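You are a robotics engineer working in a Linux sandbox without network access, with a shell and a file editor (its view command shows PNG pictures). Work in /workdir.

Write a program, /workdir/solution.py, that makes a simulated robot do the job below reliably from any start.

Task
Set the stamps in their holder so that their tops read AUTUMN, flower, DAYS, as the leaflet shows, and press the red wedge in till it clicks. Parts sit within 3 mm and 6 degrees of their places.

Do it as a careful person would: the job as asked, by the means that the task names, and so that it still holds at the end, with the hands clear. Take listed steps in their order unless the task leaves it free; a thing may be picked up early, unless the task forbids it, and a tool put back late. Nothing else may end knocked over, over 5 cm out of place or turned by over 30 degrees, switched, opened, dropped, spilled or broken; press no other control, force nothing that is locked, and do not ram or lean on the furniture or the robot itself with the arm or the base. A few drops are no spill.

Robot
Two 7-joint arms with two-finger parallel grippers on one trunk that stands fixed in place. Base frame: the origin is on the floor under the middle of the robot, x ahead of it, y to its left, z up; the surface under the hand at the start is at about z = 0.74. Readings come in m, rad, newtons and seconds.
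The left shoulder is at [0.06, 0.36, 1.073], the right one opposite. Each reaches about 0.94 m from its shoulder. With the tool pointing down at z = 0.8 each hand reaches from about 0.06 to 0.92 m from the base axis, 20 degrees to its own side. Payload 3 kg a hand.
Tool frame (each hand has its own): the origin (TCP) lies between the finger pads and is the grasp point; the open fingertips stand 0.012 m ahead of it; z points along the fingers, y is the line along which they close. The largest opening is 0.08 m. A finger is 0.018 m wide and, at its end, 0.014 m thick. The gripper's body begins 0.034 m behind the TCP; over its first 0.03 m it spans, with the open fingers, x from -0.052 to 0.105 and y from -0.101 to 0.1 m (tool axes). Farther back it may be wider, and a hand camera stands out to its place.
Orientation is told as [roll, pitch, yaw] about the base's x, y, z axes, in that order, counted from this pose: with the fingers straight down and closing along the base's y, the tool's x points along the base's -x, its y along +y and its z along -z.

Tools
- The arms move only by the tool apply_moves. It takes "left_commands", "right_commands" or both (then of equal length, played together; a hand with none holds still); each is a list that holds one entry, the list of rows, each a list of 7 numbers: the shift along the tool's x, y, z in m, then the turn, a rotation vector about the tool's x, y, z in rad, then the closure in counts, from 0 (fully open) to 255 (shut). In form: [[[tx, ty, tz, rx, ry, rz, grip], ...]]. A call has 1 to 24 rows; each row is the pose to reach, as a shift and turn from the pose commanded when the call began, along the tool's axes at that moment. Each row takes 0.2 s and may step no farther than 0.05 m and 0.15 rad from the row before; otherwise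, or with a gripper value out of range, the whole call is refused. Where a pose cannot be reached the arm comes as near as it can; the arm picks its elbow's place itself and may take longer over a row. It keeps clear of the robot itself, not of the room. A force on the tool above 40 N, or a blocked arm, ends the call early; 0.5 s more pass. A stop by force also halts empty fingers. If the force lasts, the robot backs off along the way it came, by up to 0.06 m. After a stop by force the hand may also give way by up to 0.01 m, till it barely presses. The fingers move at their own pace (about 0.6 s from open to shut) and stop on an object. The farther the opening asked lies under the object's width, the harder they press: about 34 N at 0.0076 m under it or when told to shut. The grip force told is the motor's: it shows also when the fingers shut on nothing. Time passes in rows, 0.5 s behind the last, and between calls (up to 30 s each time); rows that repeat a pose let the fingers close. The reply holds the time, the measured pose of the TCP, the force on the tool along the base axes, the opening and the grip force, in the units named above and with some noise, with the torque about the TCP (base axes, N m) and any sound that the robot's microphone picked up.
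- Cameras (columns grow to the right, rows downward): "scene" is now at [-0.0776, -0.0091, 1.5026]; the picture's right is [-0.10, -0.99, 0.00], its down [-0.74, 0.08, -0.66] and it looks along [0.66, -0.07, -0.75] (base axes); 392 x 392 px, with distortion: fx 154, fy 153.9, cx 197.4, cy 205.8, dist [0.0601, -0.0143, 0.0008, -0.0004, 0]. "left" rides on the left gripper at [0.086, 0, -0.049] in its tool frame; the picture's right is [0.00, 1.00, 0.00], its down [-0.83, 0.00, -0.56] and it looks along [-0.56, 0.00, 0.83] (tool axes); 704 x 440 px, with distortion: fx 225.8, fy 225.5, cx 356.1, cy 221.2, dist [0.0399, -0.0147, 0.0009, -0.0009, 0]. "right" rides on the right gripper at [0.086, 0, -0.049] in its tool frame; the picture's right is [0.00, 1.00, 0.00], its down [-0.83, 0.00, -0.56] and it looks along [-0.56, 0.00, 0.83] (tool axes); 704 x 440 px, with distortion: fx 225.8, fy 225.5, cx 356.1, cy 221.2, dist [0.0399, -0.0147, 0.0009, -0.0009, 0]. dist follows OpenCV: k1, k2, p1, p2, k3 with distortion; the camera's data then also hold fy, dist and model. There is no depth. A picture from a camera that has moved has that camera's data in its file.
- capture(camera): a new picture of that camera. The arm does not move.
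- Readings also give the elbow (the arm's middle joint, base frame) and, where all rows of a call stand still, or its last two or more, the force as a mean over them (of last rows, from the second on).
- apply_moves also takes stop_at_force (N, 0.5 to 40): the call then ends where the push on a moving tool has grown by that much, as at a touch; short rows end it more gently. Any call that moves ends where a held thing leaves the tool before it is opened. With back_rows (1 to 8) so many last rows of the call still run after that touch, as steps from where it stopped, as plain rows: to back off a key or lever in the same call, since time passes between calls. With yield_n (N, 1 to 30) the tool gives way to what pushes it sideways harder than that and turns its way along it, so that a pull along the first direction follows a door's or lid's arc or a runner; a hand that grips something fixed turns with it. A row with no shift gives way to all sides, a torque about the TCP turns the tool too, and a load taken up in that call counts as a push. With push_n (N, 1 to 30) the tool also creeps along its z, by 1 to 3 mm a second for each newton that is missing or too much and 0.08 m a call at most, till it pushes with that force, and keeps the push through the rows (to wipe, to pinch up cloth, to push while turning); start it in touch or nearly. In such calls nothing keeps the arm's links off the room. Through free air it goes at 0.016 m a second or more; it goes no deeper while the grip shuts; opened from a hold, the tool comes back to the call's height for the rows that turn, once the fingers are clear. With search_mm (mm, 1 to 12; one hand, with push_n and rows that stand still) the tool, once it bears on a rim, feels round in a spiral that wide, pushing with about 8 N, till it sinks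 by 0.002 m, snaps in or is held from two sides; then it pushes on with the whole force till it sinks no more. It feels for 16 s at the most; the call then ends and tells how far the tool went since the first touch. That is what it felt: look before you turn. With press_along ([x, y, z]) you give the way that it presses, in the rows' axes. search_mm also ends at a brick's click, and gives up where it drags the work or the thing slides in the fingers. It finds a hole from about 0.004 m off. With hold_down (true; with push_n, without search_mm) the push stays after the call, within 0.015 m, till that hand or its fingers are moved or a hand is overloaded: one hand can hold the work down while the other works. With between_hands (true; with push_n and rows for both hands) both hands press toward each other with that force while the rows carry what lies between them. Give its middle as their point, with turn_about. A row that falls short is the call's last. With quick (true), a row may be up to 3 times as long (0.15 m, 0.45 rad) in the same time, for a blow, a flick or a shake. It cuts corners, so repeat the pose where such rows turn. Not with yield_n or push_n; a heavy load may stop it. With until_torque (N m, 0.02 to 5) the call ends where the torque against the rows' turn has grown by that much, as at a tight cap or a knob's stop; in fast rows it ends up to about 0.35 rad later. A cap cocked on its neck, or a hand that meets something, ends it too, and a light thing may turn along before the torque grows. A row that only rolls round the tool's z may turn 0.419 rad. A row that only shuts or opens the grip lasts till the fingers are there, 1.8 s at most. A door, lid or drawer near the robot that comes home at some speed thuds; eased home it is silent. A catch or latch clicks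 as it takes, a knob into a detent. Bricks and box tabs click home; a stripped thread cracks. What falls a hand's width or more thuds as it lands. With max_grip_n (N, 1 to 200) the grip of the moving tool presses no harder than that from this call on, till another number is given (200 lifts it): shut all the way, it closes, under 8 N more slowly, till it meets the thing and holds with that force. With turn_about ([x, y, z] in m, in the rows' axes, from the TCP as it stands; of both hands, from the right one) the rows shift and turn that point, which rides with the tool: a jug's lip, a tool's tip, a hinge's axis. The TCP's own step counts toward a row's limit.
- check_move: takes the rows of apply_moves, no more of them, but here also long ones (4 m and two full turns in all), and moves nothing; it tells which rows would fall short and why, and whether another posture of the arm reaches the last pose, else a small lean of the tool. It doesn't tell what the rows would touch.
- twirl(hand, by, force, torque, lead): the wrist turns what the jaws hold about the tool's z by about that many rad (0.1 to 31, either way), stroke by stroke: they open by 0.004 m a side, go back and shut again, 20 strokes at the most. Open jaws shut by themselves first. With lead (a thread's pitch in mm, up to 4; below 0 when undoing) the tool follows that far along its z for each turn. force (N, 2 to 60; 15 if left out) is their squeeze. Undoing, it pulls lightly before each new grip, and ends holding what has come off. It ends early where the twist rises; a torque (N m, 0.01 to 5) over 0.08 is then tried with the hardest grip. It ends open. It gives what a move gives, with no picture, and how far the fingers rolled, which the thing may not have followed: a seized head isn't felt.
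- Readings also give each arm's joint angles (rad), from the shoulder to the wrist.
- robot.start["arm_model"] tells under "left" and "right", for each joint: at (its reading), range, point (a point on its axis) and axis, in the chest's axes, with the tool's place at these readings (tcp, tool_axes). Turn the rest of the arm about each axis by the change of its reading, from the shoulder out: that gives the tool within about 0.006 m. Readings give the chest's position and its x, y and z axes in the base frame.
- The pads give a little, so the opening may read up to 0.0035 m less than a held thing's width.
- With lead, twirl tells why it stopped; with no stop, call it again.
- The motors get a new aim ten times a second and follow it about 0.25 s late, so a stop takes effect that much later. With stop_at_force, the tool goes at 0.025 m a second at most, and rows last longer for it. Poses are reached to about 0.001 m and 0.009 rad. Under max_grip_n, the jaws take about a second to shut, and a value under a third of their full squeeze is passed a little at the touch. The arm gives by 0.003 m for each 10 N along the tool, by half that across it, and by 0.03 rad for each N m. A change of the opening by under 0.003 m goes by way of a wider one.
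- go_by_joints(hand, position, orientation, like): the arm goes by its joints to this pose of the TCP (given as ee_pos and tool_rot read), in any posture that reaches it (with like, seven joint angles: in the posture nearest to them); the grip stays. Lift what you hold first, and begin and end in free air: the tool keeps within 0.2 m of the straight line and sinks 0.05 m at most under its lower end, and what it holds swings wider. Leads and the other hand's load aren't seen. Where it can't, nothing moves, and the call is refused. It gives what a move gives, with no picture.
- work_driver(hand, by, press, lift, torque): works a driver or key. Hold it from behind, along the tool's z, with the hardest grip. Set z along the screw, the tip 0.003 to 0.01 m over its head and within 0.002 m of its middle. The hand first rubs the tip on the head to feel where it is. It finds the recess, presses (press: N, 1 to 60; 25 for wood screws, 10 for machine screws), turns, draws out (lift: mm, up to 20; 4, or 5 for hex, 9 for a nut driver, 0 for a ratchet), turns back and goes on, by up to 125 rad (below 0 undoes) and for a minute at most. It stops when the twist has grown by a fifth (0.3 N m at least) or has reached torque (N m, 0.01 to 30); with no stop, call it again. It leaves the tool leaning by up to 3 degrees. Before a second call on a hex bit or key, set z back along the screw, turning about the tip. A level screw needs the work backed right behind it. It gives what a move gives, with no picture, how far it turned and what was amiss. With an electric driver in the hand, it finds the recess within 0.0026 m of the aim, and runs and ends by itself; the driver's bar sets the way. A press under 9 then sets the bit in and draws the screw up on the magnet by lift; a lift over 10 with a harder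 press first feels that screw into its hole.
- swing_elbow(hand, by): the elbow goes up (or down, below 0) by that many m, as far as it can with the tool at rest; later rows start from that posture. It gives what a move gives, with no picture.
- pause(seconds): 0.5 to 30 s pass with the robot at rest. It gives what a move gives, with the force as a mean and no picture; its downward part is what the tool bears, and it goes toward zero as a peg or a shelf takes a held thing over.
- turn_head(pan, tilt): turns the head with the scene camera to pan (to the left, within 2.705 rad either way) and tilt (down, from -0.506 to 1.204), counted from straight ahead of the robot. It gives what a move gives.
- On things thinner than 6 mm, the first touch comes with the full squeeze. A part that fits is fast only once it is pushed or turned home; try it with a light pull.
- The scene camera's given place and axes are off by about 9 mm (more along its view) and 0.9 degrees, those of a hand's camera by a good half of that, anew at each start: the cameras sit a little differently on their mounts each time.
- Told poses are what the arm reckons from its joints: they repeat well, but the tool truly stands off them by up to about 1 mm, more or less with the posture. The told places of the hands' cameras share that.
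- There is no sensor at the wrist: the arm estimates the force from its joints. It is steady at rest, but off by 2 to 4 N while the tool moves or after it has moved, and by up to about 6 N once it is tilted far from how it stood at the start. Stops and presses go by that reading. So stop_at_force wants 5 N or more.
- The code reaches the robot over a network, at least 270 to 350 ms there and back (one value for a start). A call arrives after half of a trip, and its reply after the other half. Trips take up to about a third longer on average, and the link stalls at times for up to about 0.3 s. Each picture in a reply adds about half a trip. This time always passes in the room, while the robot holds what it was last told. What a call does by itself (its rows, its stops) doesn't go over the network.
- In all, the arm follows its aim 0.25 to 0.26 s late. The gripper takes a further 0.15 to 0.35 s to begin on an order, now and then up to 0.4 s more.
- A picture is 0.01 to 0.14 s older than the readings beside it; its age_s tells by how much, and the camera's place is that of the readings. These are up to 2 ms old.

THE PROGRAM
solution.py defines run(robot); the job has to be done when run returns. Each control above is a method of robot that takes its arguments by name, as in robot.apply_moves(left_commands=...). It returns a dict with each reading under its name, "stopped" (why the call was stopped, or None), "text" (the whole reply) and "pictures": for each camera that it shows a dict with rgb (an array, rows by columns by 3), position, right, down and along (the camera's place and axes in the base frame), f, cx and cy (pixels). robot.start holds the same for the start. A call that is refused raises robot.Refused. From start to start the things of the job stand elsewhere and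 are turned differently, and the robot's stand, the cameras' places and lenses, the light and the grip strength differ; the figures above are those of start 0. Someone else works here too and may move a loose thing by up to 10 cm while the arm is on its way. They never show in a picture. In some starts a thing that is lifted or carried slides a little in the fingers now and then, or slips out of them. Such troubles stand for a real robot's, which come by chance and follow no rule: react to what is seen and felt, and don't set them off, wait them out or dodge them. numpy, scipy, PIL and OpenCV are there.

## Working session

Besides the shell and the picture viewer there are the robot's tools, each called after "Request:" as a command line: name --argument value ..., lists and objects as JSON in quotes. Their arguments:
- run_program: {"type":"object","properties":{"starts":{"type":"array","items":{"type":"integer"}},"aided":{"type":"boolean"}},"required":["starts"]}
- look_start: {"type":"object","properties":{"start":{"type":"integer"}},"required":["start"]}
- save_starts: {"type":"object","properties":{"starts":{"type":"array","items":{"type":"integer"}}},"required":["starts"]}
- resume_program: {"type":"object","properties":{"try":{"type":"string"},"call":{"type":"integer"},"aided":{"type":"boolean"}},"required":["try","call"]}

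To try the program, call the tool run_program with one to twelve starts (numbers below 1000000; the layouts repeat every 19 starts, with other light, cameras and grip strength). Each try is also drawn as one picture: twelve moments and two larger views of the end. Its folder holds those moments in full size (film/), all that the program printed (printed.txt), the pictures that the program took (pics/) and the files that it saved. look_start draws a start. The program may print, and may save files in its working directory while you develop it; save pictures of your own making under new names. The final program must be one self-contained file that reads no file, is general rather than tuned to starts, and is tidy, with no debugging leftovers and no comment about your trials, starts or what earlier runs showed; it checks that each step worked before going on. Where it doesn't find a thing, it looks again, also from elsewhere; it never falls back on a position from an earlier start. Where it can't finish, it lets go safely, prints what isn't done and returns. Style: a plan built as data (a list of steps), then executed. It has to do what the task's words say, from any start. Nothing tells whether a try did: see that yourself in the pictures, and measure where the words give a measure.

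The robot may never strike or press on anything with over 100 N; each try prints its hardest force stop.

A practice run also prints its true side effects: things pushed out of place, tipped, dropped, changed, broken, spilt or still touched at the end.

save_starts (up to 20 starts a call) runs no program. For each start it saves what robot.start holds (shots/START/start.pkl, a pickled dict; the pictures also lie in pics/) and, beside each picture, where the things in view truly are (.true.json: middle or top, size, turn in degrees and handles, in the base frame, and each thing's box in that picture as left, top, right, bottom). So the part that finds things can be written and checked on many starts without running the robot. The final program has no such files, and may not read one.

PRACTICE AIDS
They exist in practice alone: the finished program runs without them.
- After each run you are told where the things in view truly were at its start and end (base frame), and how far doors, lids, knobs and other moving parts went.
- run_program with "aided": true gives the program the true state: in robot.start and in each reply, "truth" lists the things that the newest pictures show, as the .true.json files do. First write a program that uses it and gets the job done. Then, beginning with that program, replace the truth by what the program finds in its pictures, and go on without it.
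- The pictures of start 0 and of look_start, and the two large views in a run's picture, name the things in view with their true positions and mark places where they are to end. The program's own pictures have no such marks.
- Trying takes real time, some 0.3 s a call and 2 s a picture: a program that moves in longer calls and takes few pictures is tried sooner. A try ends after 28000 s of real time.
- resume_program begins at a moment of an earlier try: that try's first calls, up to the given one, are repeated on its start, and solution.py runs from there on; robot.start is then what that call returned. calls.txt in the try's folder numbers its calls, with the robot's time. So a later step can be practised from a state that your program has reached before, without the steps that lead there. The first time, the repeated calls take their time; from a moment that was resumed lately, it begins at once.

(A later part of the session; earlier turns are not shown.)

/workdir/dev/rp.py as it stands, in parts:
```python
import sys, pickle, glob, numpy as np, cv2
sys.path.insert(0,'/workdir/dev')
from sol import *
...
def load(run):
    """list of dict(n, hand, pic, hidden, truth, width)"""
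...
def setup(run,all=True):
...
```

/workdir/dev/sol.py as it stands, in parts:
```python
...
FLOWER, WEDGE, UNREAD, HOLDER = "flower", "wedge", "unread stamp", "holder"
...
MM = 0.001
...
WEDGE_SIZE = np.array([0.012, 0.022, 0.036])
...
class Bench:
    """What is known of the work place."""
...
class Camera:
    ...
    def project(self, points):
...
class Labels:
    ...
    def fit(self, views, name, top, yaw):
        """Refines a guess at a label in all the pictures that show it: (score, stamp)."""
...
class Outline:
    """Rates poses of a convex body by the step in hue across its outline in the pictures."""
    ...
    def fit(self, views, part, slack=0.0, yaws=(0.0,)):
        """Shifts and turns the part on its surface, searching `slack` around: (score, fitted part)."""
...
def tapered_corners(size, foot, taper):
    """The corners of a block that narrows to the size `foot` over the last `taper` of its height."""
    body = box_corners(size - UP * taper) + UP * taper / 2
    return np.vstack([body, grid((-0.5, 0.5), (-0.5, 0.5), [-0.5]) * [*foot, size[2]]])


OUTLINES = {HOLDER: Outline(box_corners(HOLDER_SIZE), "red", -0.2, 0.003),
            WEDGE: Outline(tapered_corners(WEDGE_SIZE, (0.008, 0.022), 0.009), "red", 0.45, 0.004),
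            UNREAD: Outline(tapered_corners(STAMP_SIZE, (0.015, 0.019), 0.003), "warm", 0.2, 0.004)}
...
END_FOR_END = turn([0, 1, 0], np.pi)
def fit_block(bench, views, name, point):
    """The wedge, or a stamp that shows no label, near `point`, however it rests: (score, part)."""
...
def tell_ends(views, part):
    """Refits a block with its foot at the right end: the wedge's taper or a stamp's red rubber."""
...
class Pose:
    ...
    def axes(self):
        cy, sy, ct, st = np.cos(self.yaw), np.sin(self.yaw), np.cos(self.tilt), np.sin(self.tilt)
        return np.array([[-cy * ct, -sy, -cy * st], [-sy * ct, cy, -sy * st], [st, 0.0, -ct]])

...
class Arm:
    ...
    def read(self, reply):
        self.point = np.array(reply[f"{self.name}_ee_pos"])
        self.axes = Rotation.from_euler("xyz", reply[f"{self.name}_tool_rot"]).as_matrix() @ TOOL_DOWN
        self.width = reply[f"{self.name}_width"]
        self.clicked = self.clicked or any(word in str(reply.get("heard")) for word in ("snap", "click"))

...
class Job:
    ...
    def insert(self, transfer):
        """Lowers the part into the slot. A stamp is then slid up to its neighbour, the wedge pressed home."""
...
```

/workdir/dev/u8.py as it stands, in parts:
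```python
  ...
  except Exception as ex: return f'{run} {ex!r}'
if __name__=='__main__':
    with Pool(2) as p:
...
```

```bash
cd /workdir && grep -n -A400 "ADVANCE 11" runs/011_start40/log.txt | grep -v " pic \|#[0-9]* [0-9]*s [lr] n[0-9]* p[^{]*$\|^[0-9]*-   [A-Za-z]* \[" | cut -c1-250 | head -70
```

```text
390:ADVANCE 11 wedge t=569
397-  inspected wedge -> wedge [446.4, -23.8, 758.0] yaw -27 up -1 [true wedge err [0.4, -0.8, 0.0] yaw 152.0 tilt 0]
400-  choose wedge [446.4, -23.8, 758.0] yaw -27 up -1 [true wedge err [0.4, -0.8, 0.0] yaw 152.0 tilt 0] -> spot right pick [446.4, -23.8, 774.0] -27/-30 put [476.1, 198.3, 774.8] 150/60 w0.022 cost 4.7
404-  choose wedge [446.4, -23.8, 758.0] yaw -27 up -1 [true wedge err [0.4, -0.8, 0.0] yaw 152.0 tilt 0] -> spot right pick [446.4, -23.8, 774.0] -27/-30 put [476.1, 198.3, 774.8] 150/60 w0.022 cost 4.2
406-    #369 604s r n20 F p[446.5, -23.7, 783.2] r[0.0, -30.0, -27.0] f[-0.2, -0.3, 3.1] w36.1 q4,7=2.398,1.428 
407-    #370 605s r n2 F p[446.6, -23.7, 773.7] r[0.0, -30.0, -27.0] f[-1.0, -0.3, 1.7] w36.1 q4,7=2.389,1.431 
412-    #375 618s r n12 F p[475.7, 198.5, 771.4] r[-0.0, 60.0, 150.0] f[-0.4, -0.2, 3.2] w21.4 q4,7=1.424,-1.072 {'stopped': 'touch'}
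415:ADVANCE 11 wedge t=621
422-  inspected wedge -> wedge [490.3, 190.1, 764.0] yaw 151 up 0 [true wedge err [1.3, -0.9, 0.0] yaw -29.0 tilt 90]
423-  choose wedge [490.3, 190.1, 764.0] yaw 151 up 0 [true wedge err [1.3, -0.9, 0.0] yaw -29.0 tilt 90] -> spot right pick [478.9, 196.4, 775.8] 151/45 put [479.5, 136.3, 789.0] -30/-45 w0.022 cost 3.4
428-  choose wedge [490.3, 190.1, 764.0] yaw 151 up 0 [true wedge err [1.3, -0.9, 0.0] yaw -29.0 tilt 90] -> spot right pick [478.9, 196.4, 775.8] 151/45 put [479.5, 136.3, 789.0] -30/-45 w0.022 cost 3.1
430-    #393 648s r n11 F p[479.1, 196.0, 775.8] r[0.0, 45.0, 151.0] f[-0.9, -1.0, 0.4] w36.5 q4,7=1.532,-1.436 
435-    #398 662s r n20 F p[479.2, 136.4, 822.1] r[0.0, -45.0, -30.0] f[0.7, -1.0, 1.0] w21.4 q4,7=1.78,1.279 
436-    #399 665s r n8 F p[479.6, 136.5, 788.0] r[0.0, -45.0, -30.0] f[-1.1, 0.5, 0.7] w21.4 q4,7=1.759,1.323 {'stopped': 'touch'}
439:ADVANCE 11 wedge t=668
446-  inspected wedge -> wedge [490.4, 130.7, 776.0] yaw -30 up -1 [true wedge err [0.4, -0.3, 0.0] yaw 150.0 tilt 0]
447-  choose wedge [490.4, 130.7, 776.0] yaw -30 up -1 [true wedge err [0.4, -0.3, 0.0] yaw 150.0 tilt 0] -> spot right pick [490.4, 130.7, 792.0] 150/-35 put [476.0, 168.3, 775.3] 150/55 w0.022 cost 1.8
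451-  choose wedge [490.4, 130.7, 776.0] yaw -30 up -1 [true wedge err [0.4, -0.3, 0.0] yaw 150.0 tilt 0] -> spot right pick [490.4, 130.7, 792.0] 150/-35 put [475.9, 138.3, 775.3] 150/55 w0.022 cost 1.9
453-    #416 692s r n20 F p[490.3, 130.6, 806.3] r[-0.0, -35.0, 150.0] f[-0.1, -0.5, 2.6] w36.3 q4,7=1.536,-2.51 
454-    #417 693s r n3 F p[489.9, 130.7, 791.5] r[-0.0, -35.0, 150.0] f[-0.5, -0.2, 2.5] w36.3 q4,7=1.525,-2.52 
458-    #421 703s r n12 F p[476.0, 138.5, 772.2] r[0.0, 55.0, 150.0] f[-2.8, -1.3, 1.2] w21.4 q4,7=1.724,-1.534 {'stopped': 'touch'}
461:ADVANCE 11 wedge t=706
468-  inspected wedge -> wedge [490.4, 129.7, 764.0] yaw 150 up 0 [true wedge err [1.4, -1.3, 0.0] yaw 150.0 tilt 90]
469-  choose wedge [490.4, 129.7, 764.0] yaw 150 up 0 [true wedge err [1.4, -1.3, 0.0] yaw 150.0 tilt 90] -> spot right pick [479.1, 136.2, 775.8] 150/45 put [479.5, 136.3, 789.0] -30/-45 w0.022 cost 3.4
474-  choose wedge [490.4, 129.7, 764.0] yaw 150 up 0 [true wedge err [1.4, -1.3, 0.0] yaw 150.0 tilt 90] -> spot right pick [479.1, 136.2, 775.8] 150/45 put [479.5, 136.3, 789.0] -30/-45 w0.022 cost 3.1
476-    #439 732s r n11 F p[479.3, 136.4, 775.3] r[-0.0, 45.0, 150.0] f[-1.0, -1.3, 1.1] w36.5 q4,7=1.782,-1.504 
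481-    #444 747s r n20 F p[479.6, 136.5, 822.0] r[0.0, -45.0, -30.0] f[-1.8, 0.1, 1.5] w21.4 q4,7=1.784,1.276 
482-    #445 749s r n8 F p[479.5, 136.0, 790.1] r[0.0, -45.0, -30.0] f[-0.7, 0.8, 2.2] w21.4 q4,7=1.761,1.337 {'stopped': 'touch'}
485:ADVANCE 11 wedge t=752
492-  inspected wedge -> wedge [490.0, 130.5, 776.0] yaw -30 up -1 [true wedge err [1.0, -0.5, 0.0] yaw -30.0 tilt 0]
493-  choose wedge [490.0, 130.5, 776.0] yaw -30 up -1 [true wedge err [1.0, -0.5, 0.0] yaw -30.0 tilt 0] -> spot right pick [490.0, 130.5, 792.0] 150/-35 put [476.1, 198.3, 775.3] 150/55 w0.022 cost 1.8
497-  choose wedge [490.0, 130.5, 776.0] yaw -30 up -1 [true wedge err [1.0, -0.5, 0.0] yaw -30.0 tilt 0] -> spot right pick [490.0, 130.5, 792.0] 150/-35 put [476.1, 198.3, 775.3] 150/55 w0.022 cost 1.9
499-    #462 776s r n20 F p[489.9, 130.7, 807.1] r[-0.0, -35.0, 150.0] f[1.4, -0.8, 2.2] w36.3 q4,7=1.539,-2.508 
500-    #463 778s r n3 F p[489.9, 130.4, 791.5] r[-0.0, -35.0, 150.0] f[0.5, -0.4, 3.1] w36.3 q4,7=1.529,-2.52 
504-    #467 787s r n12 F p[476.1, 198.8, 772.1] r[0.0, 55.0, 150.0] f[-0.5, -1.3, 1.5] w21.4 q4,7=1.454,-1.445 {'stopped': 'touch'}
507:ADVANCE 11 wedge t=790
514-  inspected wedge -> wedge [491.1, 189.7, 764.0] yaw 150 up 0 [true wedge err [1.1, -1.3, 0.0] yaw -30.0 tilt 90]
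515-  choose wedge [491.1, 189.7, 764.0] yaw 150 up 0 [true wedge err [1.1, -1.3, 0.0] yaw -30.0 tilt 90] -> spot right pick [479.8, 196.2, 775.8] 150/45 put [479.5, 136.3, 789.0] -30/-45 w0.022 cost 3.4
520-  choose wedge [491.1, 189.7, 764.0] yaw 150 up 0 [true wedge err [1.1, -1.3, 0.0] yaw -30.0 tilt 90] -> spot right pick [479.8, 196.2, 775.8] 150/45 put [479.5, 136.3, 789.0] -30/-45 w0.022 cost 3.1
522-    #485 817s r n11 F p[479.7, 195.5, 775.9] r[0.0, 45.0, 150.0] f[-0.3, 0.3, 2.1] w36.5 q4,7=1.518,-1.489 
527-    #490 831s r n20 F p[479.6, 136.5, 821.6] r[0.0, -45.0, -30.0] f[0.0, -0.3, 1.4] w21.4 q4,7=1.782,1.274 
528-    #491 834s r n8 F p[479.6, 136.9, 789.4] r[-0.0, -45.0, -30.0] f[-1.5, -1.1, 2.1] w21.4 q4,7=1.756,1.332 {'stopped': 'touch'}
531:ADVANCE 11 wedge t=837
538-  inspected wedge -> wedge [491.8, 130.1, 776.0] yaw -28 up -1 [true wedge err [0.8, -0.9, 0.0] yaw 150.0 tilt 0]
539-  choose wedge [491.8, 130.1, 776.0] yaw -28 up -1 [true wedge err [0.8, -0.9, 0.0] yaw 150.0 tilt 0] -> spot right pick [491.8, 130.1, 792.0] 152/-35 put [476.0, 168.3, 775.3] 150/55 w0.022 cost 1.8
543-  choose wedge [491.8, 130.1, 776.0] yaw -28 up -1 [true wedge err [0.8, -0.9, 0.0] yaw 150.0 tilt 0] -> spot right pick [491.8, 130.1, 792.0] 152/-35 put [476.1, 198.3, 775.3] 150/55 w0.022 cost 1.9
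545-    #508 861s r n20 F p[492.0, 129.9, 806.9] r[-0.0, -35.0, 152.0] f[-1.2, -0.5, 1.3] w36.3 q4,7=1.518,-2.522 
546-    #509 862s r n3 F p[491.8, 130.1, 792.1] r[0.0, -35.0, 152.0] f[-0.7, 0.3, 1.9] w36.3 q4,7=1.506,-2.531 
550-    #513 872s r n12 F p[476.5, 198.3, 772.3] r[-0.0, 55.0, 150.0] f[-0.9, 0.0, 2.4] w21.4 q4,7=1.457,-1.449 {'stopped': 'touch'}
553:ADVANCE 11 wedge t=875
560-  inspected wedge -> wedge [490.5, 190.3, 764.0] yaw 151 up 0 [true wedge err [0.5, -0.7, 0.0] yaw 151.0 tilt 90]
561-  choose wedge [490.5, 190.3, 764.0] yaw 151 up 0 [true wedge err [0.5, -0.7, 0.0] yaw 151.0 tilt 90] -> spot right pick [479.1, 196.6, 775.8] 151/45 put [479.5, 136.3, 789.0] -30/-45 w0.022 cost 3.4
566-  choose wedge [490.5, 190.3, 764.0] yaw 151 up 0 [true wedge err [0.5, -0.7, 0.0] yaw 151.0 tilt 90] -> spot right pick [479.1, 196.6, 775.8] 151/45 put [479.5, 136.3, 789.0] -30/-45 w0.022 cost 3.1
568-    #531 901s r n11 F p[479.0, 196.6, 775.7] r[-0.0, 45.0, 151.0] f[-0.9, 1.3, 1.1] w36.5 q4,7=1.532,-1.503 
573-    #536 916s r n20 F p[479.7, 136.3, 821.9] r[-0.0, -45.0, -30.0] f[0.3, -0.3, 0.8] w21.4 q4,7=1.78,1.271 
574-    #537 918s r n8 F p[480.1, 136.6, 788.4] r[-0.0, -45.0, -30.0] f[0.6, -0.6, 0.7] w21.4 q4,7=1.747,1.335 {'stopped': 'touch'}
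577:ADVANCE 11 wedge t=921
584-  inspected wedge -> wedge [490.8, 130.7, 776.0] yaw -29 up -1 [true wedge err [0.8, -0.3, 0.0] yaw -30.0 tilt 0]
585-  choose wedge [490.8, 130.7, 776.0] yaw -29 up -1 [true wedge err [0.8, -0.3, 0.0] yaw -30.0 tilt 0] -> spot right pick [490.8, 130.7, 792.0] 151/-35 put [476.1, 198.3, 775.3] 150/55 w0.022 cost 1.8
589-  choose wedge [490.8, 130.7, 776.0] yaw -29 up -1 [true wedge err [0.8, -0.3, 0.0] yaw -30.0 tilt 0] -> spot right pick [490.8, 130.7, 792.0] 151/-35 put [476.1, 198.3, 775.3] 150/55 w0.022 cost 1.9
591-    #554 945s r n20 F p[490.3, 130.4, 807.2] r[-0.0, -35.0, 151.0] f[-0.8, 0.6, 2.8] w36.3 q4,7=1.529,-2.513 
592-    #555 947s r n3 F p[490.0, 130.6, 792.7] r[0.0, -35.0, 151.0] f[1.2, -0.8, -1.9] w36.3 q4,7=1.515,-2.529 
596-    #559 957s r n12 F p[475.9, 198.9, 772.3] r[0.0, 55.0, 150.0] f[-0.9, -1.9, 3.1] w21.4 q4,7=1.456,-1.452 {'stopped': 'touch'}
599:ADVANCE 11 wedge t=959
606-  inspected wedge -> wedge [491.3, 190.1, 764.0] yaw 151 up 0 [true wedge err [1.3, -0.9, 0.0] yaw -29.0 tilt 90]
607-  choose wedge [491.3, 190.1, 764.0] yaw 151 up 0 [true wedge err [1.3, -0.9, 0.0] yaw -29.0 tilt 90] -> spot right pick [479.9, 196.4, 775.8] 151/45 put [479.5, 136.3, 789.0] -30/-45 w0.022 cost 3.4
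612-  choose wedge [491.3, 190.1, 764.0] yaw 151 up 0 [true wedge err [1.3, -0.9, 0.0] yaw -29.0 tilt 90] -> spot right pick [479.9, 196.4, 775.8] 151/45 put [479.5, 136.3, 789.0] -30/-45 w0.022 cost 3.1
614-    #577 985s r n11 F p[480.0, 196.0, 776.1] r[-0.0, 45.0, 151.0] f[-0.5, -0.4, 1.2] w36.5 q4,7=1.532,-1.499 
617-    #580 994s r n10 p[479.0, 136.4, 920.5] r[-0.0, -45.0, -30.0] f[-0.7, -1.3, 0.4] w0.0 q4,7=1.81,1.136 {'heard': 'thud'}
618-  MISHAP in advance the wedge slipped out of the fingers
```

```bash
cd /workdir && grep -n -A700 "ADVANCE 11" runs/011_start62/log.txt | grep -v " pic \|#[0-9]* [0-9]*s [lr] n[0-9]* p[^{]*$\|^[0-9]*-   [A-Za-z]* \[" | cut -c1-230 | head -40
```

```text
362:ADVANCE 11 wedge t=574
368-  inspected wedge -> wedge [878.5, -109.1, 776.0] yaw 15 up 1 [true wedge err [0.5, 1.9, 0.0] yaw -163.0 tilt 0]
369-    #342 CHECK right hand would fall short: row 4, 5, 6, 7 (row 4: the arm is stretched; short by 0.004 m and 0.157 rad; another posture of the arm reaches the last pose)
370-    #343 CHECK right hand would fall short: row 4, 5, 6, 7 (row 4: the arm is stretched; short by 0.004 m and 0.192 rad; another posture of the arm reaches the last pose)
371-    #344 CHECK right hand would fall short: row 4, 5, 6, 7 (row 4: the arm is stretched; short by 0.005 m and 0.209 rad; another posture of the arm reaches the last pose)
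372-  choose wedge [878.5, -109.1, 776.0] yaw 15 up 1 [true wedge err [0.5, 1.9, 0.0] yaw -163.0 tilt 0] -> spot right pick [883.9, -107.7, 792.0] 195/23 put [593.3, 18.2, 792.0] 150/23 w0.022 cost 4.1
376-  choose wedge [878.5, -109.1, 776.0] yaw 15 up 1 [true wedge err [0.5, 1.9, 0.0] yaw -163.0 tilt 0] -> spot right pick [883.9, -107.7, 792.0] 195/23 put [593.3, 18.2, 792.0] 150/23 w0.022 cost 4.1
378-    #353 596s r n11 F p[883.3, -107.8, 792.1] r[-0.0, 23.0, -165.0] f[0.7, -0.1, 0.8] w36.3 q4,7=0.75,-2.902 
382-    #357 605s r n12 F p[593.7, 18.6, 791.8] r[-0.0, 23.0, 150.0] f[-0.3, -1.0, 0.6] w21.3 q4,7=1.829,-1.262 {'stopped': 'touch'}
385:ADVANCE 11 wedge t=608
392-  inspected wedge -> wedge [588.2, 21.8, 776.0] yaw -30 up -1 [true wedge err [-0.8, 0.8, 0.0] yaw 151.0 tilt 0]
393-  choose wedge [588.2, 21.8, 776.0] yaw -30 up -1 [true wedge err [-0.8, 0.8, 0.0] yaw 151.0 tilt 0] -> spot right pick [588.2, 21.8, 792.0] 150/-35 put [574.5, 179.0, 775.3] 150/55 w0.022 cost 2.5
398-  choose wedge [588.2, 21.8, 776.0] yaw -30 up -1 [true wedge err [-0.8, 0.8, 0.0] yaw 151.0 tilt 0] -> spot right pick [588.2, 21.8, 792.0] 150/-35 put [574.5, 179.0, 775.3] 150/55 w0.022 cost 2.3
400-    #375 637s r n20 F p[588.2, 21.9, 807.0] r[0.0, -35.0, 149.0] f[1.3, -0.3, -0.1] w36.3 q4,7=1.482,-2.014 
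401-    #376 638s r n3 F p[588.3, 22.3, 792.3] r[0.0, -35.0, 149.0] f[0.4, -2.1, -0.1] w36.3 q4,7=1.471,-2.021 
405-    #380 649s r n12 F p[574.8, 178.9, 772.5] r[-0.0, 55.0, 150.0] f[-0.3, 0.0, 0.2] w21.4 q4,7=1.22,-0.904 {'stopped': 'touch'}
408:ADVANCE 11 wedge t=652
415-  inspected wedge -> wedge [588.3, 171.6, 764.0] yaw 146 up 0 [true wedge err [-1.7, 1.6, 0.0] yaw 146.0 tilt 90]
416-    #389 CHECK right hand would fall short: row 6, 7, 8 (row 6: the arm is stretched; short by 0.003 m and 0.925 rad; another posture of the arm reaches the last pose)
417-    #390 CHECK right hand would fall short: row 6, 7, 8 (row 6: the arm is stretched; short by 0.003 m and 0.925 rad; another posture of the arm reaches the last pose)
418-    #391 CHECK right hand would fall short: row 6, 7, 8 (row 6: the arm is stretched; short by 0.003 m and 0.925 rad; another posture of the arm reaches the last pose)
419-    #392 CHECK right hand would fall short: row 6, 7, 8 (row 6: the arm is stretched; short by 0.002 m and 1.047 rad; another posture of the arm reaches the last pose)
420-    #393 CHECK right hand would fall short: row 6, 7, 8 (row 6: the arm is stretched; short by 0.002 m and 1.047 rad; another posture of the arm reaches the last pose)
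421-    #394 CHECK right hand would fall short: row 6, 7, 8 (row 6: the arm is stretched; short by 0.002 m and 1.047 rad; another posture of the arm reaches the last pose)
422-    #395 CHECK right hand would fall short: row 6, 7, 8 (row 6: the arm is stretched; short by 0.002 m and 1.047 rad; another posture of the arm reaches the last pose)
423-    #396 CHECK right hand would fall short: row 6, 7, 8 (row 6: the arm is stretched; short by 0.003 m and 0.925 rad; another posture of the arm reaches the last pose)
424-    #397 CHECK right hand would fall short: row 6, 7, 8 (row 6: the arm is stretched; short by 0.002 m and 1.047 rad; another posture of the arm reaches the last pose)
425-    #398 CHECK right hand would fall short: row 6, 7, 8 (row 6: the arm is stretched; short by 0.003 m and 0.925 rad; another posture of the arm reaches the last pose)
426-  choose wedge [588.3, 171.6, 764.0] yaw 146 up 0 [true wedge err [-1.7, 1.6, 0.0] yaw 146.0 tilt 90] -> spot right pick [588.3, 171.6, 773.0] 56/0 put [588.4, 21.0, 773.0] 60/0 w0.036 cost 3.8
430-  choose wedge [588.3, 171.6, 764.0] yaw 146 up 0 [true wedge err [-1.7, 1.6, 0.0] yaw 146.0 tilt 90] -> spot right pick [577.6, 178.9, 776.0] -34/-35 put [598.8, -15.0, 789.0] -30/55 w0.022 cost 3.3
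434-  choose wedge [588.3, 171.6, 764.0] yaw 146 up 0 [true wedge err [-1.7, 1.6, 0.0] yaw 146.0 tilt 90] -> spot right pick [577.6, 178.9, 776.0] -34/-35 put [598.8, -15.0, 789.0] -30/55 w0.022 cost 3.2
436-    #412 689s r n20 F p[577.6, 179.2, 791.2] r[0.0, -35.0, -35.0] f[0.0, -0.5, 0.2] w36.4 q4,7=1.285,1.859 
437-    #413 690s r n3 F p[577.5, 179.3, 776.2] r[0.0, -35.0, -35.0] f[0.3, 0.4, -0.2] w36.4 q4,7=1.267,1.868 
441-    #417 700s r n12 F p[599.1, -15.6, 790.6] r[-0.0, 55.0, -30.0] f[1.7, -1.9, 1.0] w21.1 q4,7=1.19,0.74 {'stopped': 'touch'}
444:ADVANCE 11 wedge t=703
451-  inspected wedge -> wedge [588.0, -9.6, 776.0] yaw -30 up -1 [true wedge err [-1.0, 1.4, 0.0] yaw 150.0 tilt 0]
452-  choose wedge [588.0, -9.6, 776.0] yaw -30 up -1 [true wedge err [-1.0, 1.4, 0.0] yaw 150.0 tilt 0] -> spot right pick [588.0, -9.6, 792.0] 150/-35 put [574.6, 29.0, 775.3] 150/55 w0.022 cost 2.6
456-  choose wedge [588.0, -9.6, 776.0] yaw -30 up -1 [true wedge err [-1.0, 1.4, 0.0] yaw 150.0 tilt 0] -> spot right pick [588.0, -9.6, 792.0] 150/-35 put [574.6, 29.0, 775.3] 150/55 w0.022 cost 2.6
458-    #434 728s r n20 F p[587.3, -9.3, 807.1] r[0.0, -35.0, 149.0] f[0.2, -1.1, -0.3] w36.1 q4,7=1.564,-2.075 
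459-    #435 729s r n3 F p[587.9, -9.6, 791.9] r[0.0, -35.0, 149.0] f[1.7, -0.3, 0.4] w36.1 q4,7=1.55,-2.082 
```

```bash
cd /workdir && cat > dev/w2.py <<'E'
import sys; sys.path.insert(0,'/workdir/dev')
from rp import *
run=sys.argv[1]; ns=[int(a) for a in sys.argv[2:]]
rec,P,bench,L=setup(run)
tiles=[]
for n in ns:
    ps=[p for p in P if p['n']>=n][:4]; ps=[p for p in ps if p['n']<n+9]
    t=[t for p in ps for t in p['truth'] if 'wedge' in t['name']][0]
    views=[p['view'] for p in ps]
    sc,part=fit_block(bench,views,WEDGE,np.array(t['centre']))
    fits=[OUTLINES[WEDGE].fit(views, replace(part, axes=part.axes @ flip)) for flip in (np.eye(3), END_FOR_END)]
    print(n,t['centre'],t['tilt'],sc,[(round(f[0],3),f[1].uprightness) for f in fits])
    row=[]
    for p in ps:
        v=p['view']; c=v.project(part.centre); S=6; R=36
        M=np.array([[S,0,-S*(c[0]-R)],[0,S,-S*(c[1]-R)]]); im=cv2.warpAffine(np.ascontiguousarray(p['pic']['rgb'][:,:,::-1]),M,(2*R*S,2*R*S),flags=cv2.INTER_CUBIC)
        q=fits[0][1]; pts=v.project(q.centre+tapered_corners(WEDGE_SIZE,(0.008,0.022),0.009)@q.axes.T)
        for x in (pts@M[:,:2].T+M[:,2]): cv2.circle(im,(int(x[0]),int(x[1])),2,(0,255,0),-1)
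        row.append(im)
    while len(row)<4: row.append(np.zeros_like(row[0]))
    tiles.append(np.hstack(row))
cv2.imwrite('/workdir/v/w2.png',np.vstack(tiles))
E
sed -n '391,396p;440,445p' runs/011_start40/log.txt | cut -c1-100;  python3 dev/w2.py 011_start40 359 403
```

```text
    #353 573s l n9 p[433.0, -16.8, 830.0] r[-0.0, 0.0, -25.0] f[0.5, 1.9, -0.9] w31.5 q4,7=2.231,0.9
    #354 pic 76 {'camera': 'left'}
    #355 577s l n12 p[453.2, -9.7, 829.8] r[0.0, -0.0, -115.0] f[-0.2, 2.3, -0.4] w31.5 q4,7=2.169,-
    #356 pic 77 {'camera': 'left'}
    #357 581s l n12 p[459.9, -29.5, 829.7] r[0.0, -0.0, 155.0] f[-0.1, 0.1, 0.6] w31.5 q4,7=2.087,-2
    #358 pic 78 {'camera': 'left'}
    #402 670s r n6 p[476.2, 138.2, 829.5] r[-0.0, -0.0, -30.0] f[-0.6, 0.7, 1.5] w31.5 q4,7=1.751,0.
    #403 pic 86 {'camera': 'right'}
    #404 674s r n12 p[482.7, 117.8, 829.8] r[-0.0, 0.0, 60.0] f[-1.3, 0.7, 1.9] w31.5 q4,7=1.824,-0.
    #405 pic 87 {'camera': 'right'}
    #406 678s r n12 p[502.8, 122.7, 830.4] r[0.0, 0.0, 150.0] f[-1.4, 0.1, 2.9] w31.5 q4,7=1.765,-2.
    #407 pic 88 {'camera': 'right'}
359 [0.446, -0.023, 0.758] 0 0.3771794720464724 [(0.377, 1), (0.388, -1)]
403 [0.49, 0.131, 0.776] 0 0.50389118668036 [(0.504, 1), (0.512, -1)]
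```

```bash
cd /workdir && python3 dev/w2.py 011_start40 354 403
```

```text
354 [0.446, -0.023, 0.758] 0 0.42565114426534983 [(0.426, 1), (0.443, -1)]
403 [0.49, 0.131, 0.776] 0 0.50389118668036 [(0.504, 1), (0.512, -1)]
```

View /workdir/v/w2.png

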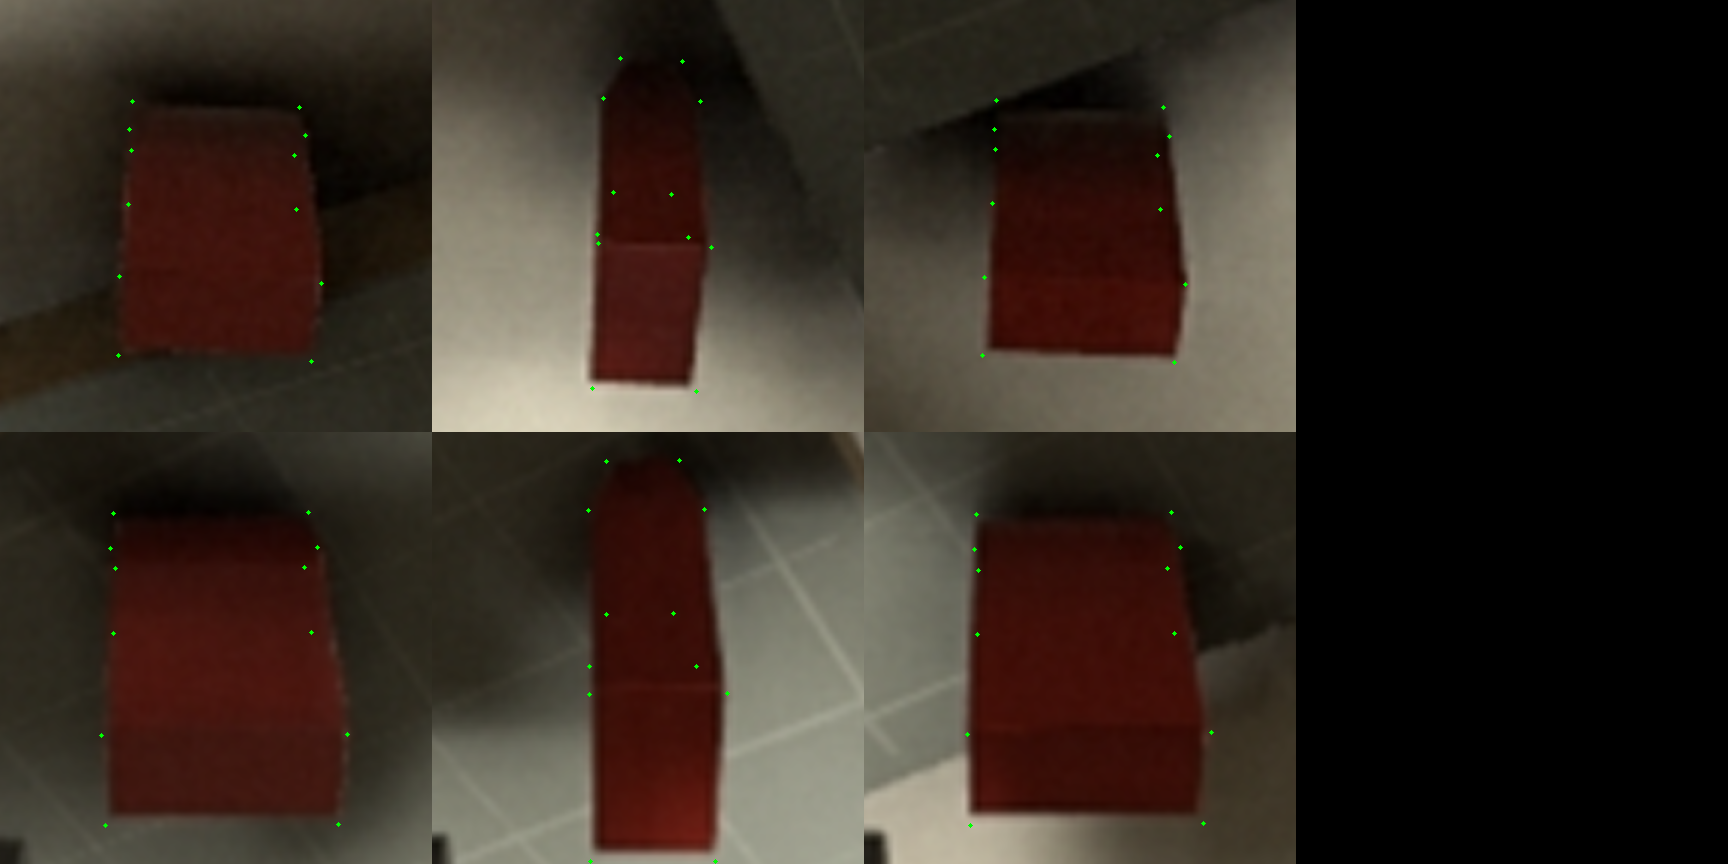

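```bash
cd /workdir && cat > dev/w3.py <<'E'
# collect inspections (views + truth) from logs
import sys,re; sys.path.insert(0,'/workdir/dev')
from rp import *
out=[]
for d in sys.argv[2:]:
    run=d.split('/')[-1]; lines=open(d+'/log.txt').read().split('\n'); groups=[]; pics=[]
    for l in lines:
        m=re.match(r'\s+#(\d+) pic',l)
        if m: pics.append(int(m.group(1)))
        if l.startswith('ADVANCE') or ' F p[' in l or l.startswith('STOCK'): pics=[]
        if l.startswith('  inspected') and '[true' in l and pics: groups.append((pics,l)); pics=[]
    if not groups: continue
    try: rec,P,bench,L=setup(run)
    except Exception as e: print(run,e); continue
    for pics,l in groups:
        ps=[p for p in P if p['n'] in pics][-4:]
        c=np.array(eval(re.search(r'\[[^\]]*\]',l).group(0)))*MM
        T=[t for p in ps for t in p['truth'] or [] if t['name'].startswith(('letter','flower','lock'))]
        if not T: continue
        t=min(T,key=lambda t:np.linalg.norm(t['centre']-c))
        out.append(dict(run=run,views=[p['view'] for p in ps],c=c,t=t,line=l,bench=Bench(bench.holder)))
pickle.dump(out,open(sys.argv[1],'wb')); print(len(out))
E
(python3 dev/w3.py /tmp/i1.pkl runs/011_start{25,40,42,46,47,50,51} runs/008* > /tmp/a.txt 2>&1 & python3 dev/w3.py /tmp/i2.pkl runs/011_start{53,54,55,56,62} runs/010* runs/007* > /tmp/b.txt 2>&1; wait; cat /tmp/a.txt /tmp/b.txt); ls -la /tmp/i?.pkl
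```

```text
33
51
-rw-r--r-- 1 agent agent 418865524 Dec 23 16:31 /tmp/i1.pkl
-rw-r--r-- 1 agent agent 624271811 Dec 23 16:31 /tmp/i2.pkl
```

```bash
cd /workdir && cat > dev/w4.py <<'E'
import sys; sys.path.insert(0,'/workdir/dev')
from rp import *
I=pickle.load(open('/tmp/i1.pkl','rb'))+pickle.load(open('/tmp/i2.pkl','rb'))
W=[i for i in I if 'wedge' in i['t']['name'] and 'inspected wedge' in i['line'] and abs(i['t']['centre'][2]-.783)>.002]
for i in W: i['part']=fit_block(i['bench'],i['views'],WEDGE,i['c'])[1]; i['part']=tell_ends(i['views'],i['part'])[1]
for i in W:
    if i['part'].uprightness==-1: i['part']=replace(i['part'],axes=i['part'].axes@END_FOR_END)
pickle.dump([dict(run=i['run'],views=i['views'],part=i['part'],t=i['t']) for i in W],open('/tmp/W.pkl','wb'))
print(len(W),Counter(i['part'].uprightness for i in W))
E
python3 dev/w4.py; cat > dev/w5.py <<'E'
import sys; sys.path.insert(0,'/workdir/dev')
from rp import *
W=pickle.load(open('/tmp/W.pkl','rb'))
def ev(size,foot,taper,contrast=.45,show=False):
    o=Outline(tapered_corners(np.array(size)*MM,np.array(foot)*MM,taper*MM),'red',contrast,.004)
    r=np.array([[o.fit(i['views'],replace(i['part'],axes=i['part'].axes@f))[0] for f in (np.eye(3),END_FOR_END)]+[i['part'].uprightness,len(i['views'])] for i in W])
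    s=''
    for u in (1,0):
        q=r[r[:,2]==u]; m=q[:,0]-q[:,1]; s+=' | up%d score %.2f/%.2f margin med %.3f min %.3f'%(u,np.median(q[:,0]),q[:,0].min(),np.median(m),m.min())
    print(size,foot,taper,contrast,s,flush=True)
    return r
if __name__=='__main__':
  for a in [((12,22,36),(8,22),9),((11.5,21.5,35.5),(7.5,21.5),9),((11.2,21.2,35),(7,21.2),9),((11.2,21.2,35),(6,21.2),9),((11.2,21.2,35),(6,21.2),7),((11.2,21.2,35),(6,21.2),11),((10.6,20.6,34.4),(6,20.6),9),((10.6,20.6,34.4),(5,20.6),9),((11.2,21.2,35),(5,21.2),9)]: ev(*a)
E
python3 dev/w5.py
```

```text
52 Counter({1: 34, 0: 18})
(12, 22, 36) (8, 22) 9 0.45  | up1 score 0.50/0.43 margin med 0.012 min -0.028 | up0 score 0.48/0.46 margin med 0.018 min 0.000
(11.5, 21.5, 35.5) (7.5, 21.5) 9 0.45  | up1 score 0.56/0.45 margin med 0.048 min -0.000 | up0 score 0.50/0.46 margin med 0.027 min -0.004
(11.2, 21.2, 35) (7, 21.2) 9 0.45  | up1 score 0.58/0.45 margin med 0.076 min 0.017 | up0 score 0.49/0.45 margin med 0.030 min -0.010
(11.2, 21.2, 35) (6, 21.2) 9 0.45  | up1 score 0.57/0.46 margin med 0.091 min 0.026 | up0 score 0.49/0.45 margin med 0.038 min -0.013
(11.2, 21.2, 35) (6, 21.2) 7 0.45  | up1 score 0.57/0.46 margin med 0.082 min 0.020 | up0 score 0.49/0.45 margin med 0.040 min -0.019
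(11.2, 21.2, 35) (6, 21.2) 11 0.45  | up1 score 0.57/0.45 margin med 0.093 min 0.036 | up0 score 0.49/0.44 margin med 0.042 min -0.019
(10.6, 20.6, 34.4) (6, 20.6) 9 0.45  | up1 score 0.55/0.42 margin med 0.087 min 0.051 | up0 score 0.45/0.40 margin med 0.033 min -0.010
(10.6, 20.6, 34.4) (5, 20.6) 9 0.45  | up1 score 0.54/0.43 margin med 0.095 min 0.063 | up0 score 0.44/0.39 margin med 0.039 min -0.009
(11.2, 21.2, 35) (5, 21.2) 9 0.45  | up1 score 0.56/0.46 margin med 0.097 min 0.036 | up0 score 0.49/0.44 margin med 0.046 min -0.017
```

```bash
cd /workdir && cat > dev/w6.py <<'E'
from w5 import *
r=ev((11.2,21.2,35),(5,21.2),9)
Ly=[(i,q[0]-q[1]) for i,q in zip(W,r) if q[2]==0]
print([(i['run'],len(i['views']),round(i['part'].half_height,3),round(m,3)) for i,m in Ly])
Ly.sort(key=lambda x:x[1]); tiles=[]
for i,m in Ly[:3]+Ly[-1:]:
    row=[]; q=i['part']
    for v in i['views']:
        c=v.project(q.centre); S=3.5; R=45
        M=np.array([[S,0,-S*(c[0]-R)],[0,S,-S*(c[1]-R)]]); n=int(2*R*S)
        im=np.dstack([v.grey,v.grey,v.grey*(1+v.red)/(1-v.red)]); im=cv2.warpAffine(np.uint8(np.clip(im*1.5,0,255)),M,(n,n),flags=cv2.INTER_CUBIC)
        pts=v.project(q.centre+tapered_corners(WEDGE_SIZE,(0.006,0.022),0.009)@q.axes.T)
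        for x in (pts@M[:,:2].T+M[:,2]): cv2.circle(im,(int(x[0]),int(x[1])),1,(0,255,0),-1)
        row.append(im)
    while len(row)<4: row.append(np.zeros_like(row[0]))
    tiles.append(np.hstack(row))
cv2.imwrite('/workdir/v/w2.png',np.vstack(tiles))
E
python3 dev/w6.py
```

```text
(11.2, 21.2, 35) (5, 21.2) 9 0.45  | up1 score 0.56/0.46 margin med 0.097 min 0.036 | up0 score 0.49/0.44 margin med 0.046 min -0.017
[('011_start40', 3, np.float64(0.006), np.float64(0.05)), ('011_start40', 3, np.float64(0.006), np.float64(0.056)), ('011_start40', 3, np.float64(0.006), np.float64(0.043)), ('011_start40', 3, np.float64(0.006), np.float64(0.04)), ('011_start40', 3, np.float64(0.006), np.float64(0.041)), ('011_start42', 3, np.float64(0.006), np.float64(0.046)), ('011_start42', 3, np.float64(0.006), np.float64(0.059)), ('011_start62', 3, np.float64(0.006), np.float64(0.026)), ('011_start62', 3, np.float64(0.006), np.float64(0.045)), ('011_start62', 3, np.float64(0.006), np.float64(0.032)), ('011_start62', 3, np.float64(0.006), np.float64(0.038)), ('011_start62', 3, np.float64(0.006), np.float64(-0.017)), ('011_start62', 3, np.float64(0.006), np.float64(0.055)), ('011_start62', 3, np.float64(0.006), np.float64(0.047)), ('011_start62', 3, np.float64(0.006), np.float64(0.049)), ('011_start62', 3, np.float64(0.006), np.float64(0.025)), ('011_start62', 3, np.float64(0.006), np.float64(0.052)), ('007_start7', 3, np.float64(0.006), np.float64(0.059))]
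```

View /workdir/v/w2.png

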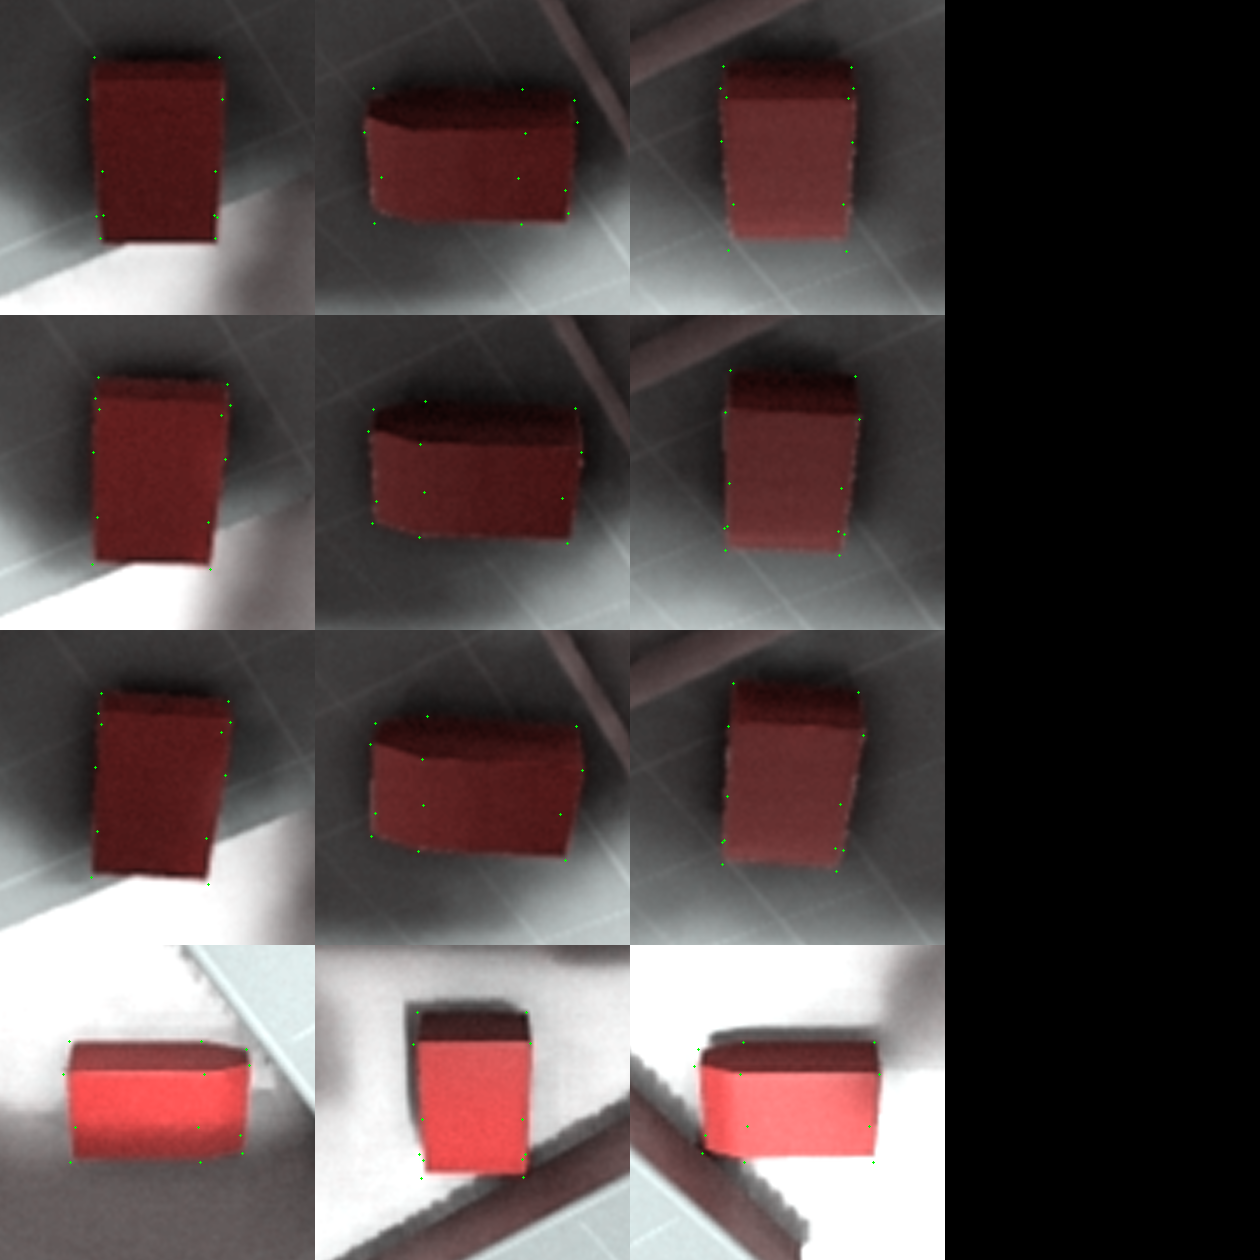

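```bash
cd /workdir && cat > dev/w7.py <<'E'
from w5 import *
import w5
r=ev((11.2,21.2,35),(5,21.2),9)
for i,q in zip(W,r):
    if q[0]<q[1]: i['part']=replace(i['part'],axes=i['part'].axes@END_FOR_END)
def ev2(size,foot,taper,contrast,sp):
    o=Outline(tapered_corners(np.array(size)*MM,np.array(foot)*MM,taper*MM),'red',contrast,sp)
    r=np.array([[o.fit(i['views'],replace(i['part'],axes=i['part'].axes@f))[0] for f in (np.eye(3),END_FOR_END)]+[i['part'].uprightness,len(i['views'])] for i in W])
    s=''
    for u in (1,0):
        q=r[r[:,2]==u]; m=q[:,0]-q[:,1]; s+=' | up%d score %.2f/%.2f margin mean %.3f sd %.3f min %.3f'%(u,np.median(q[:,0]),q[:,0].min(),np.mean(m),m.std(),m.min())
    print(size,foot,taper,contrast,sp,s,flush=True)
for size in ((11.4,21.4,35.4),(11,21,35)):
  for foot,taper in ((6,9),(5,9),(5,11),(4,10)):
    for c,sp in ((.45,.004),(.45,.002),(.3,.002)): ev2(size,(foot,size[1]),taper,c,sp)
E
python3 dev/w7.py
```

```text
(11.2, 21.2, 35) (5, 21.2) 9 0.45  | up1 score 0.56/0.46 margin med 0.097 min 0.036 | up0 score 0.49/0.44 margin med 0.046 min -0.017
(11.4, 21.4, 35.4) (6, 21.4) 9 0.45 0.004  | up1 score 0.56/0.46 margin mean 0.085 sd 0.044 min 0.010 | up0 score 0.50/0.46 margin mean 0.038 sd 0.011 min 0.011
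(11.4, 21.4, 35.4) (6, 21.4) 9 0.45 0.002  | up1 score 0.55/0.45 margin mean 0.077 sd 0.042 min 0.008 | up0 score 0.49/0.45 margin mean 0.033 sd 0.011 min 0.009
(11.4, 21.4, 35.4) (6, 21.4) 9 0.3 0.002  | up1 score 0.72/0.61 margin mean 0.094 sd 0.052 min 0.008 | up0 score 0.65/0.61 margin mean 0.043 sd 0.012 min 0.017
(11.4, 21.4, 35.4) (5, 21.4) 9 0.45 0.004  | up1 score 0.55/0.46 margin mean 0.096 sd 0.042 min 0.022 | up0 score 0.50/0.46 margin mean 0.045 sd 0.012 min 0.017
(11.4, 21.4, 35.4) (5, 21.4) 9 0.45 0.002  | up1 score 0.55/0.46 margin mean 0.090 sd 0.042 min 0.018 | up0 score 0.49/0.45 margin mean 0.042 sd 0.012 min 0.017
(11.4, 21.4, 35.4) (5, 21.4) 9 0.3 0.002  | up1 score 0.71/0.62 margin mean 0.111 sd 0.051 min 0.020 | up0 score 0.65/0.61 margin mean 0.053 sd 0.013 min 0.026
(11.4, 21.4, 35.4) (5, 21.4) 11 0.45 0.004  | up1 score 0.55/0.46 margin mean 0.103 sd 0.042 min 0.029 | up0 score 0.50/0.45 margin mean 0.047 sd 0.012 min 0.022
(11.4, 21.4, 35.4) (5, 21.4) 11 0.45 0.002  | up1 score 0.54/0.45 margin mean 0.096 sd 0.042 min 0.023 | up0 score 0.49/0.44 margin mean 0.042 sd 0.012 min 0.017
(11.4, 21.4, 35.4) (5, 21.4) 11 0.3 0.002  | up1 score 0.71/0.61 margin mean 0.118 sd 0.053 min 0.025 | up0 score 0.65/0.60 margin mean 0.053 sd 0.013 min 0.026
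(11.4, 21.4, 35.4) (4, 21.4) 10 0.45 0.004  | up1 score 0.55/0.46 margin mean 0.105 sd 0.039 min 0.035 | up0 score 0.49/0.45 margin mean 0.052 sd 0.013 min 0.021
(11.4, 21.4, 35.4) (4, 21.4) 10 0.45 0.002  | up1 score 0.53/0.46 margin mean 0.098 sd 0.040 min 0.031 | up0 score 0.49/0.44 margin mean 0.049 sd 0.013 min 0.020
(11.4, 21.4, 35.4) (4, 21.4) 10 0.3 0.002  | up1 score 0.70/0.62 margin mean 0.123 sd 0.049 min 0.036 | up0 score 0.65/0.60 margin mean 0.062 sd 0.015 min 0.031
(11, 21, 35) (6, 21) 9 0.45 0.004  | up1 score 0.57/0.44 margin mean 0.095 sd 0.033 min 0.031 | up0 score 0.48/0.44 margin mean 0.036 sd 0.010 min 0.014
(11, 21, 35) (6, 21) 9 0.45 0.002  | up1 score 0.56/0.43 margin mean 0.088 sd 0.033 min 0.028 | up0 score 0.48/0.43 margin mean 0.033 sd 0.009 min 0.013
(11, 21, 35) (6, 21) 9 0.3 0.002  | up1 score 0.73/0.59 margin mean 0.106 sd 0.043 min 0.030 | up0 score 0.63/0.59 margin mean 0.042 sd 0.010 min 0.021
(11, 21, 35) (5, 21) 9 0.45 0.004  | up1 score 0.56/0.46 margin mean 0.104 sd 0.031 min 0.040 | up0 score 0.48/0.43 margin mean 0.043 sd 0.011 min 0.018
(11, 21, 35) (5, 21) 9 0.45 0.002  | up1 score 0.56/0.45 margin mean 0.101 sd 0.032 min 0.039 | up0 score 0.47/0.43 margin mean 0.040 sd 0.010 min 0.018
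(11, 21, 35) (5, 21) 9 0.3 0.002  | up1 score 0.72/0.61 margin mean 0.122 sd 0.039 min 0.044 | up0 score 0.63/0.58 margin mean 0.050 sd 0.012 min 0.026
(11, 21, 35) (5, 21) 11 0.45 0.004  | up1 score 0.56/0.44 margin mean 0.108 sd 0.030 min 0.050 | up0 score 0.48/0.43 margin mean 0.046 sd 0.011 min 0.022
(11, 21, 35) (5, 21) 11 0.45 0.002  | up1 score 0.55/0.43 margin mean 0.103 sd 0.031 min 0.047 | up0 score 0.47/0.42 margin mean 0.040 sd 0.011 min 0.017
(11, 21, 35) (5, 21) 11 0.3 0.002  | up1 score 0.71/0.58 margin mean 0.126 sd 0.039 min 0.053 | up0 score 0.63/0.58 margin mean 0.050 sd 0.012 min 0.026
(11, 21, 35) (4, 21) 10 0.45 0.004  | up1 score 0.55/0.45 margin mean 0.108 sd 0.027 min 0.055 | up0 score 0.47/0.43 margin mean 0.049 sd 0.012 min 0.020
(11, 21, 35) (4, 21) 10 0.45 0.002  | up1 score 0.54/0.45 margin mean 0.104 sd 0.029 min 0.050 | up0 score 0.46/0.42 margin mean 0.045 sd 0.012 min 0.018
(11, 21, 35) (4, 21) 10 0.3 0.002  | up1 score 0.70/0.61 margin mean 0.128 sd 0.038 min 0.059 | up0 score 0.62/0.57 margin mean 0.057 sd 0.014 min 0.026
```

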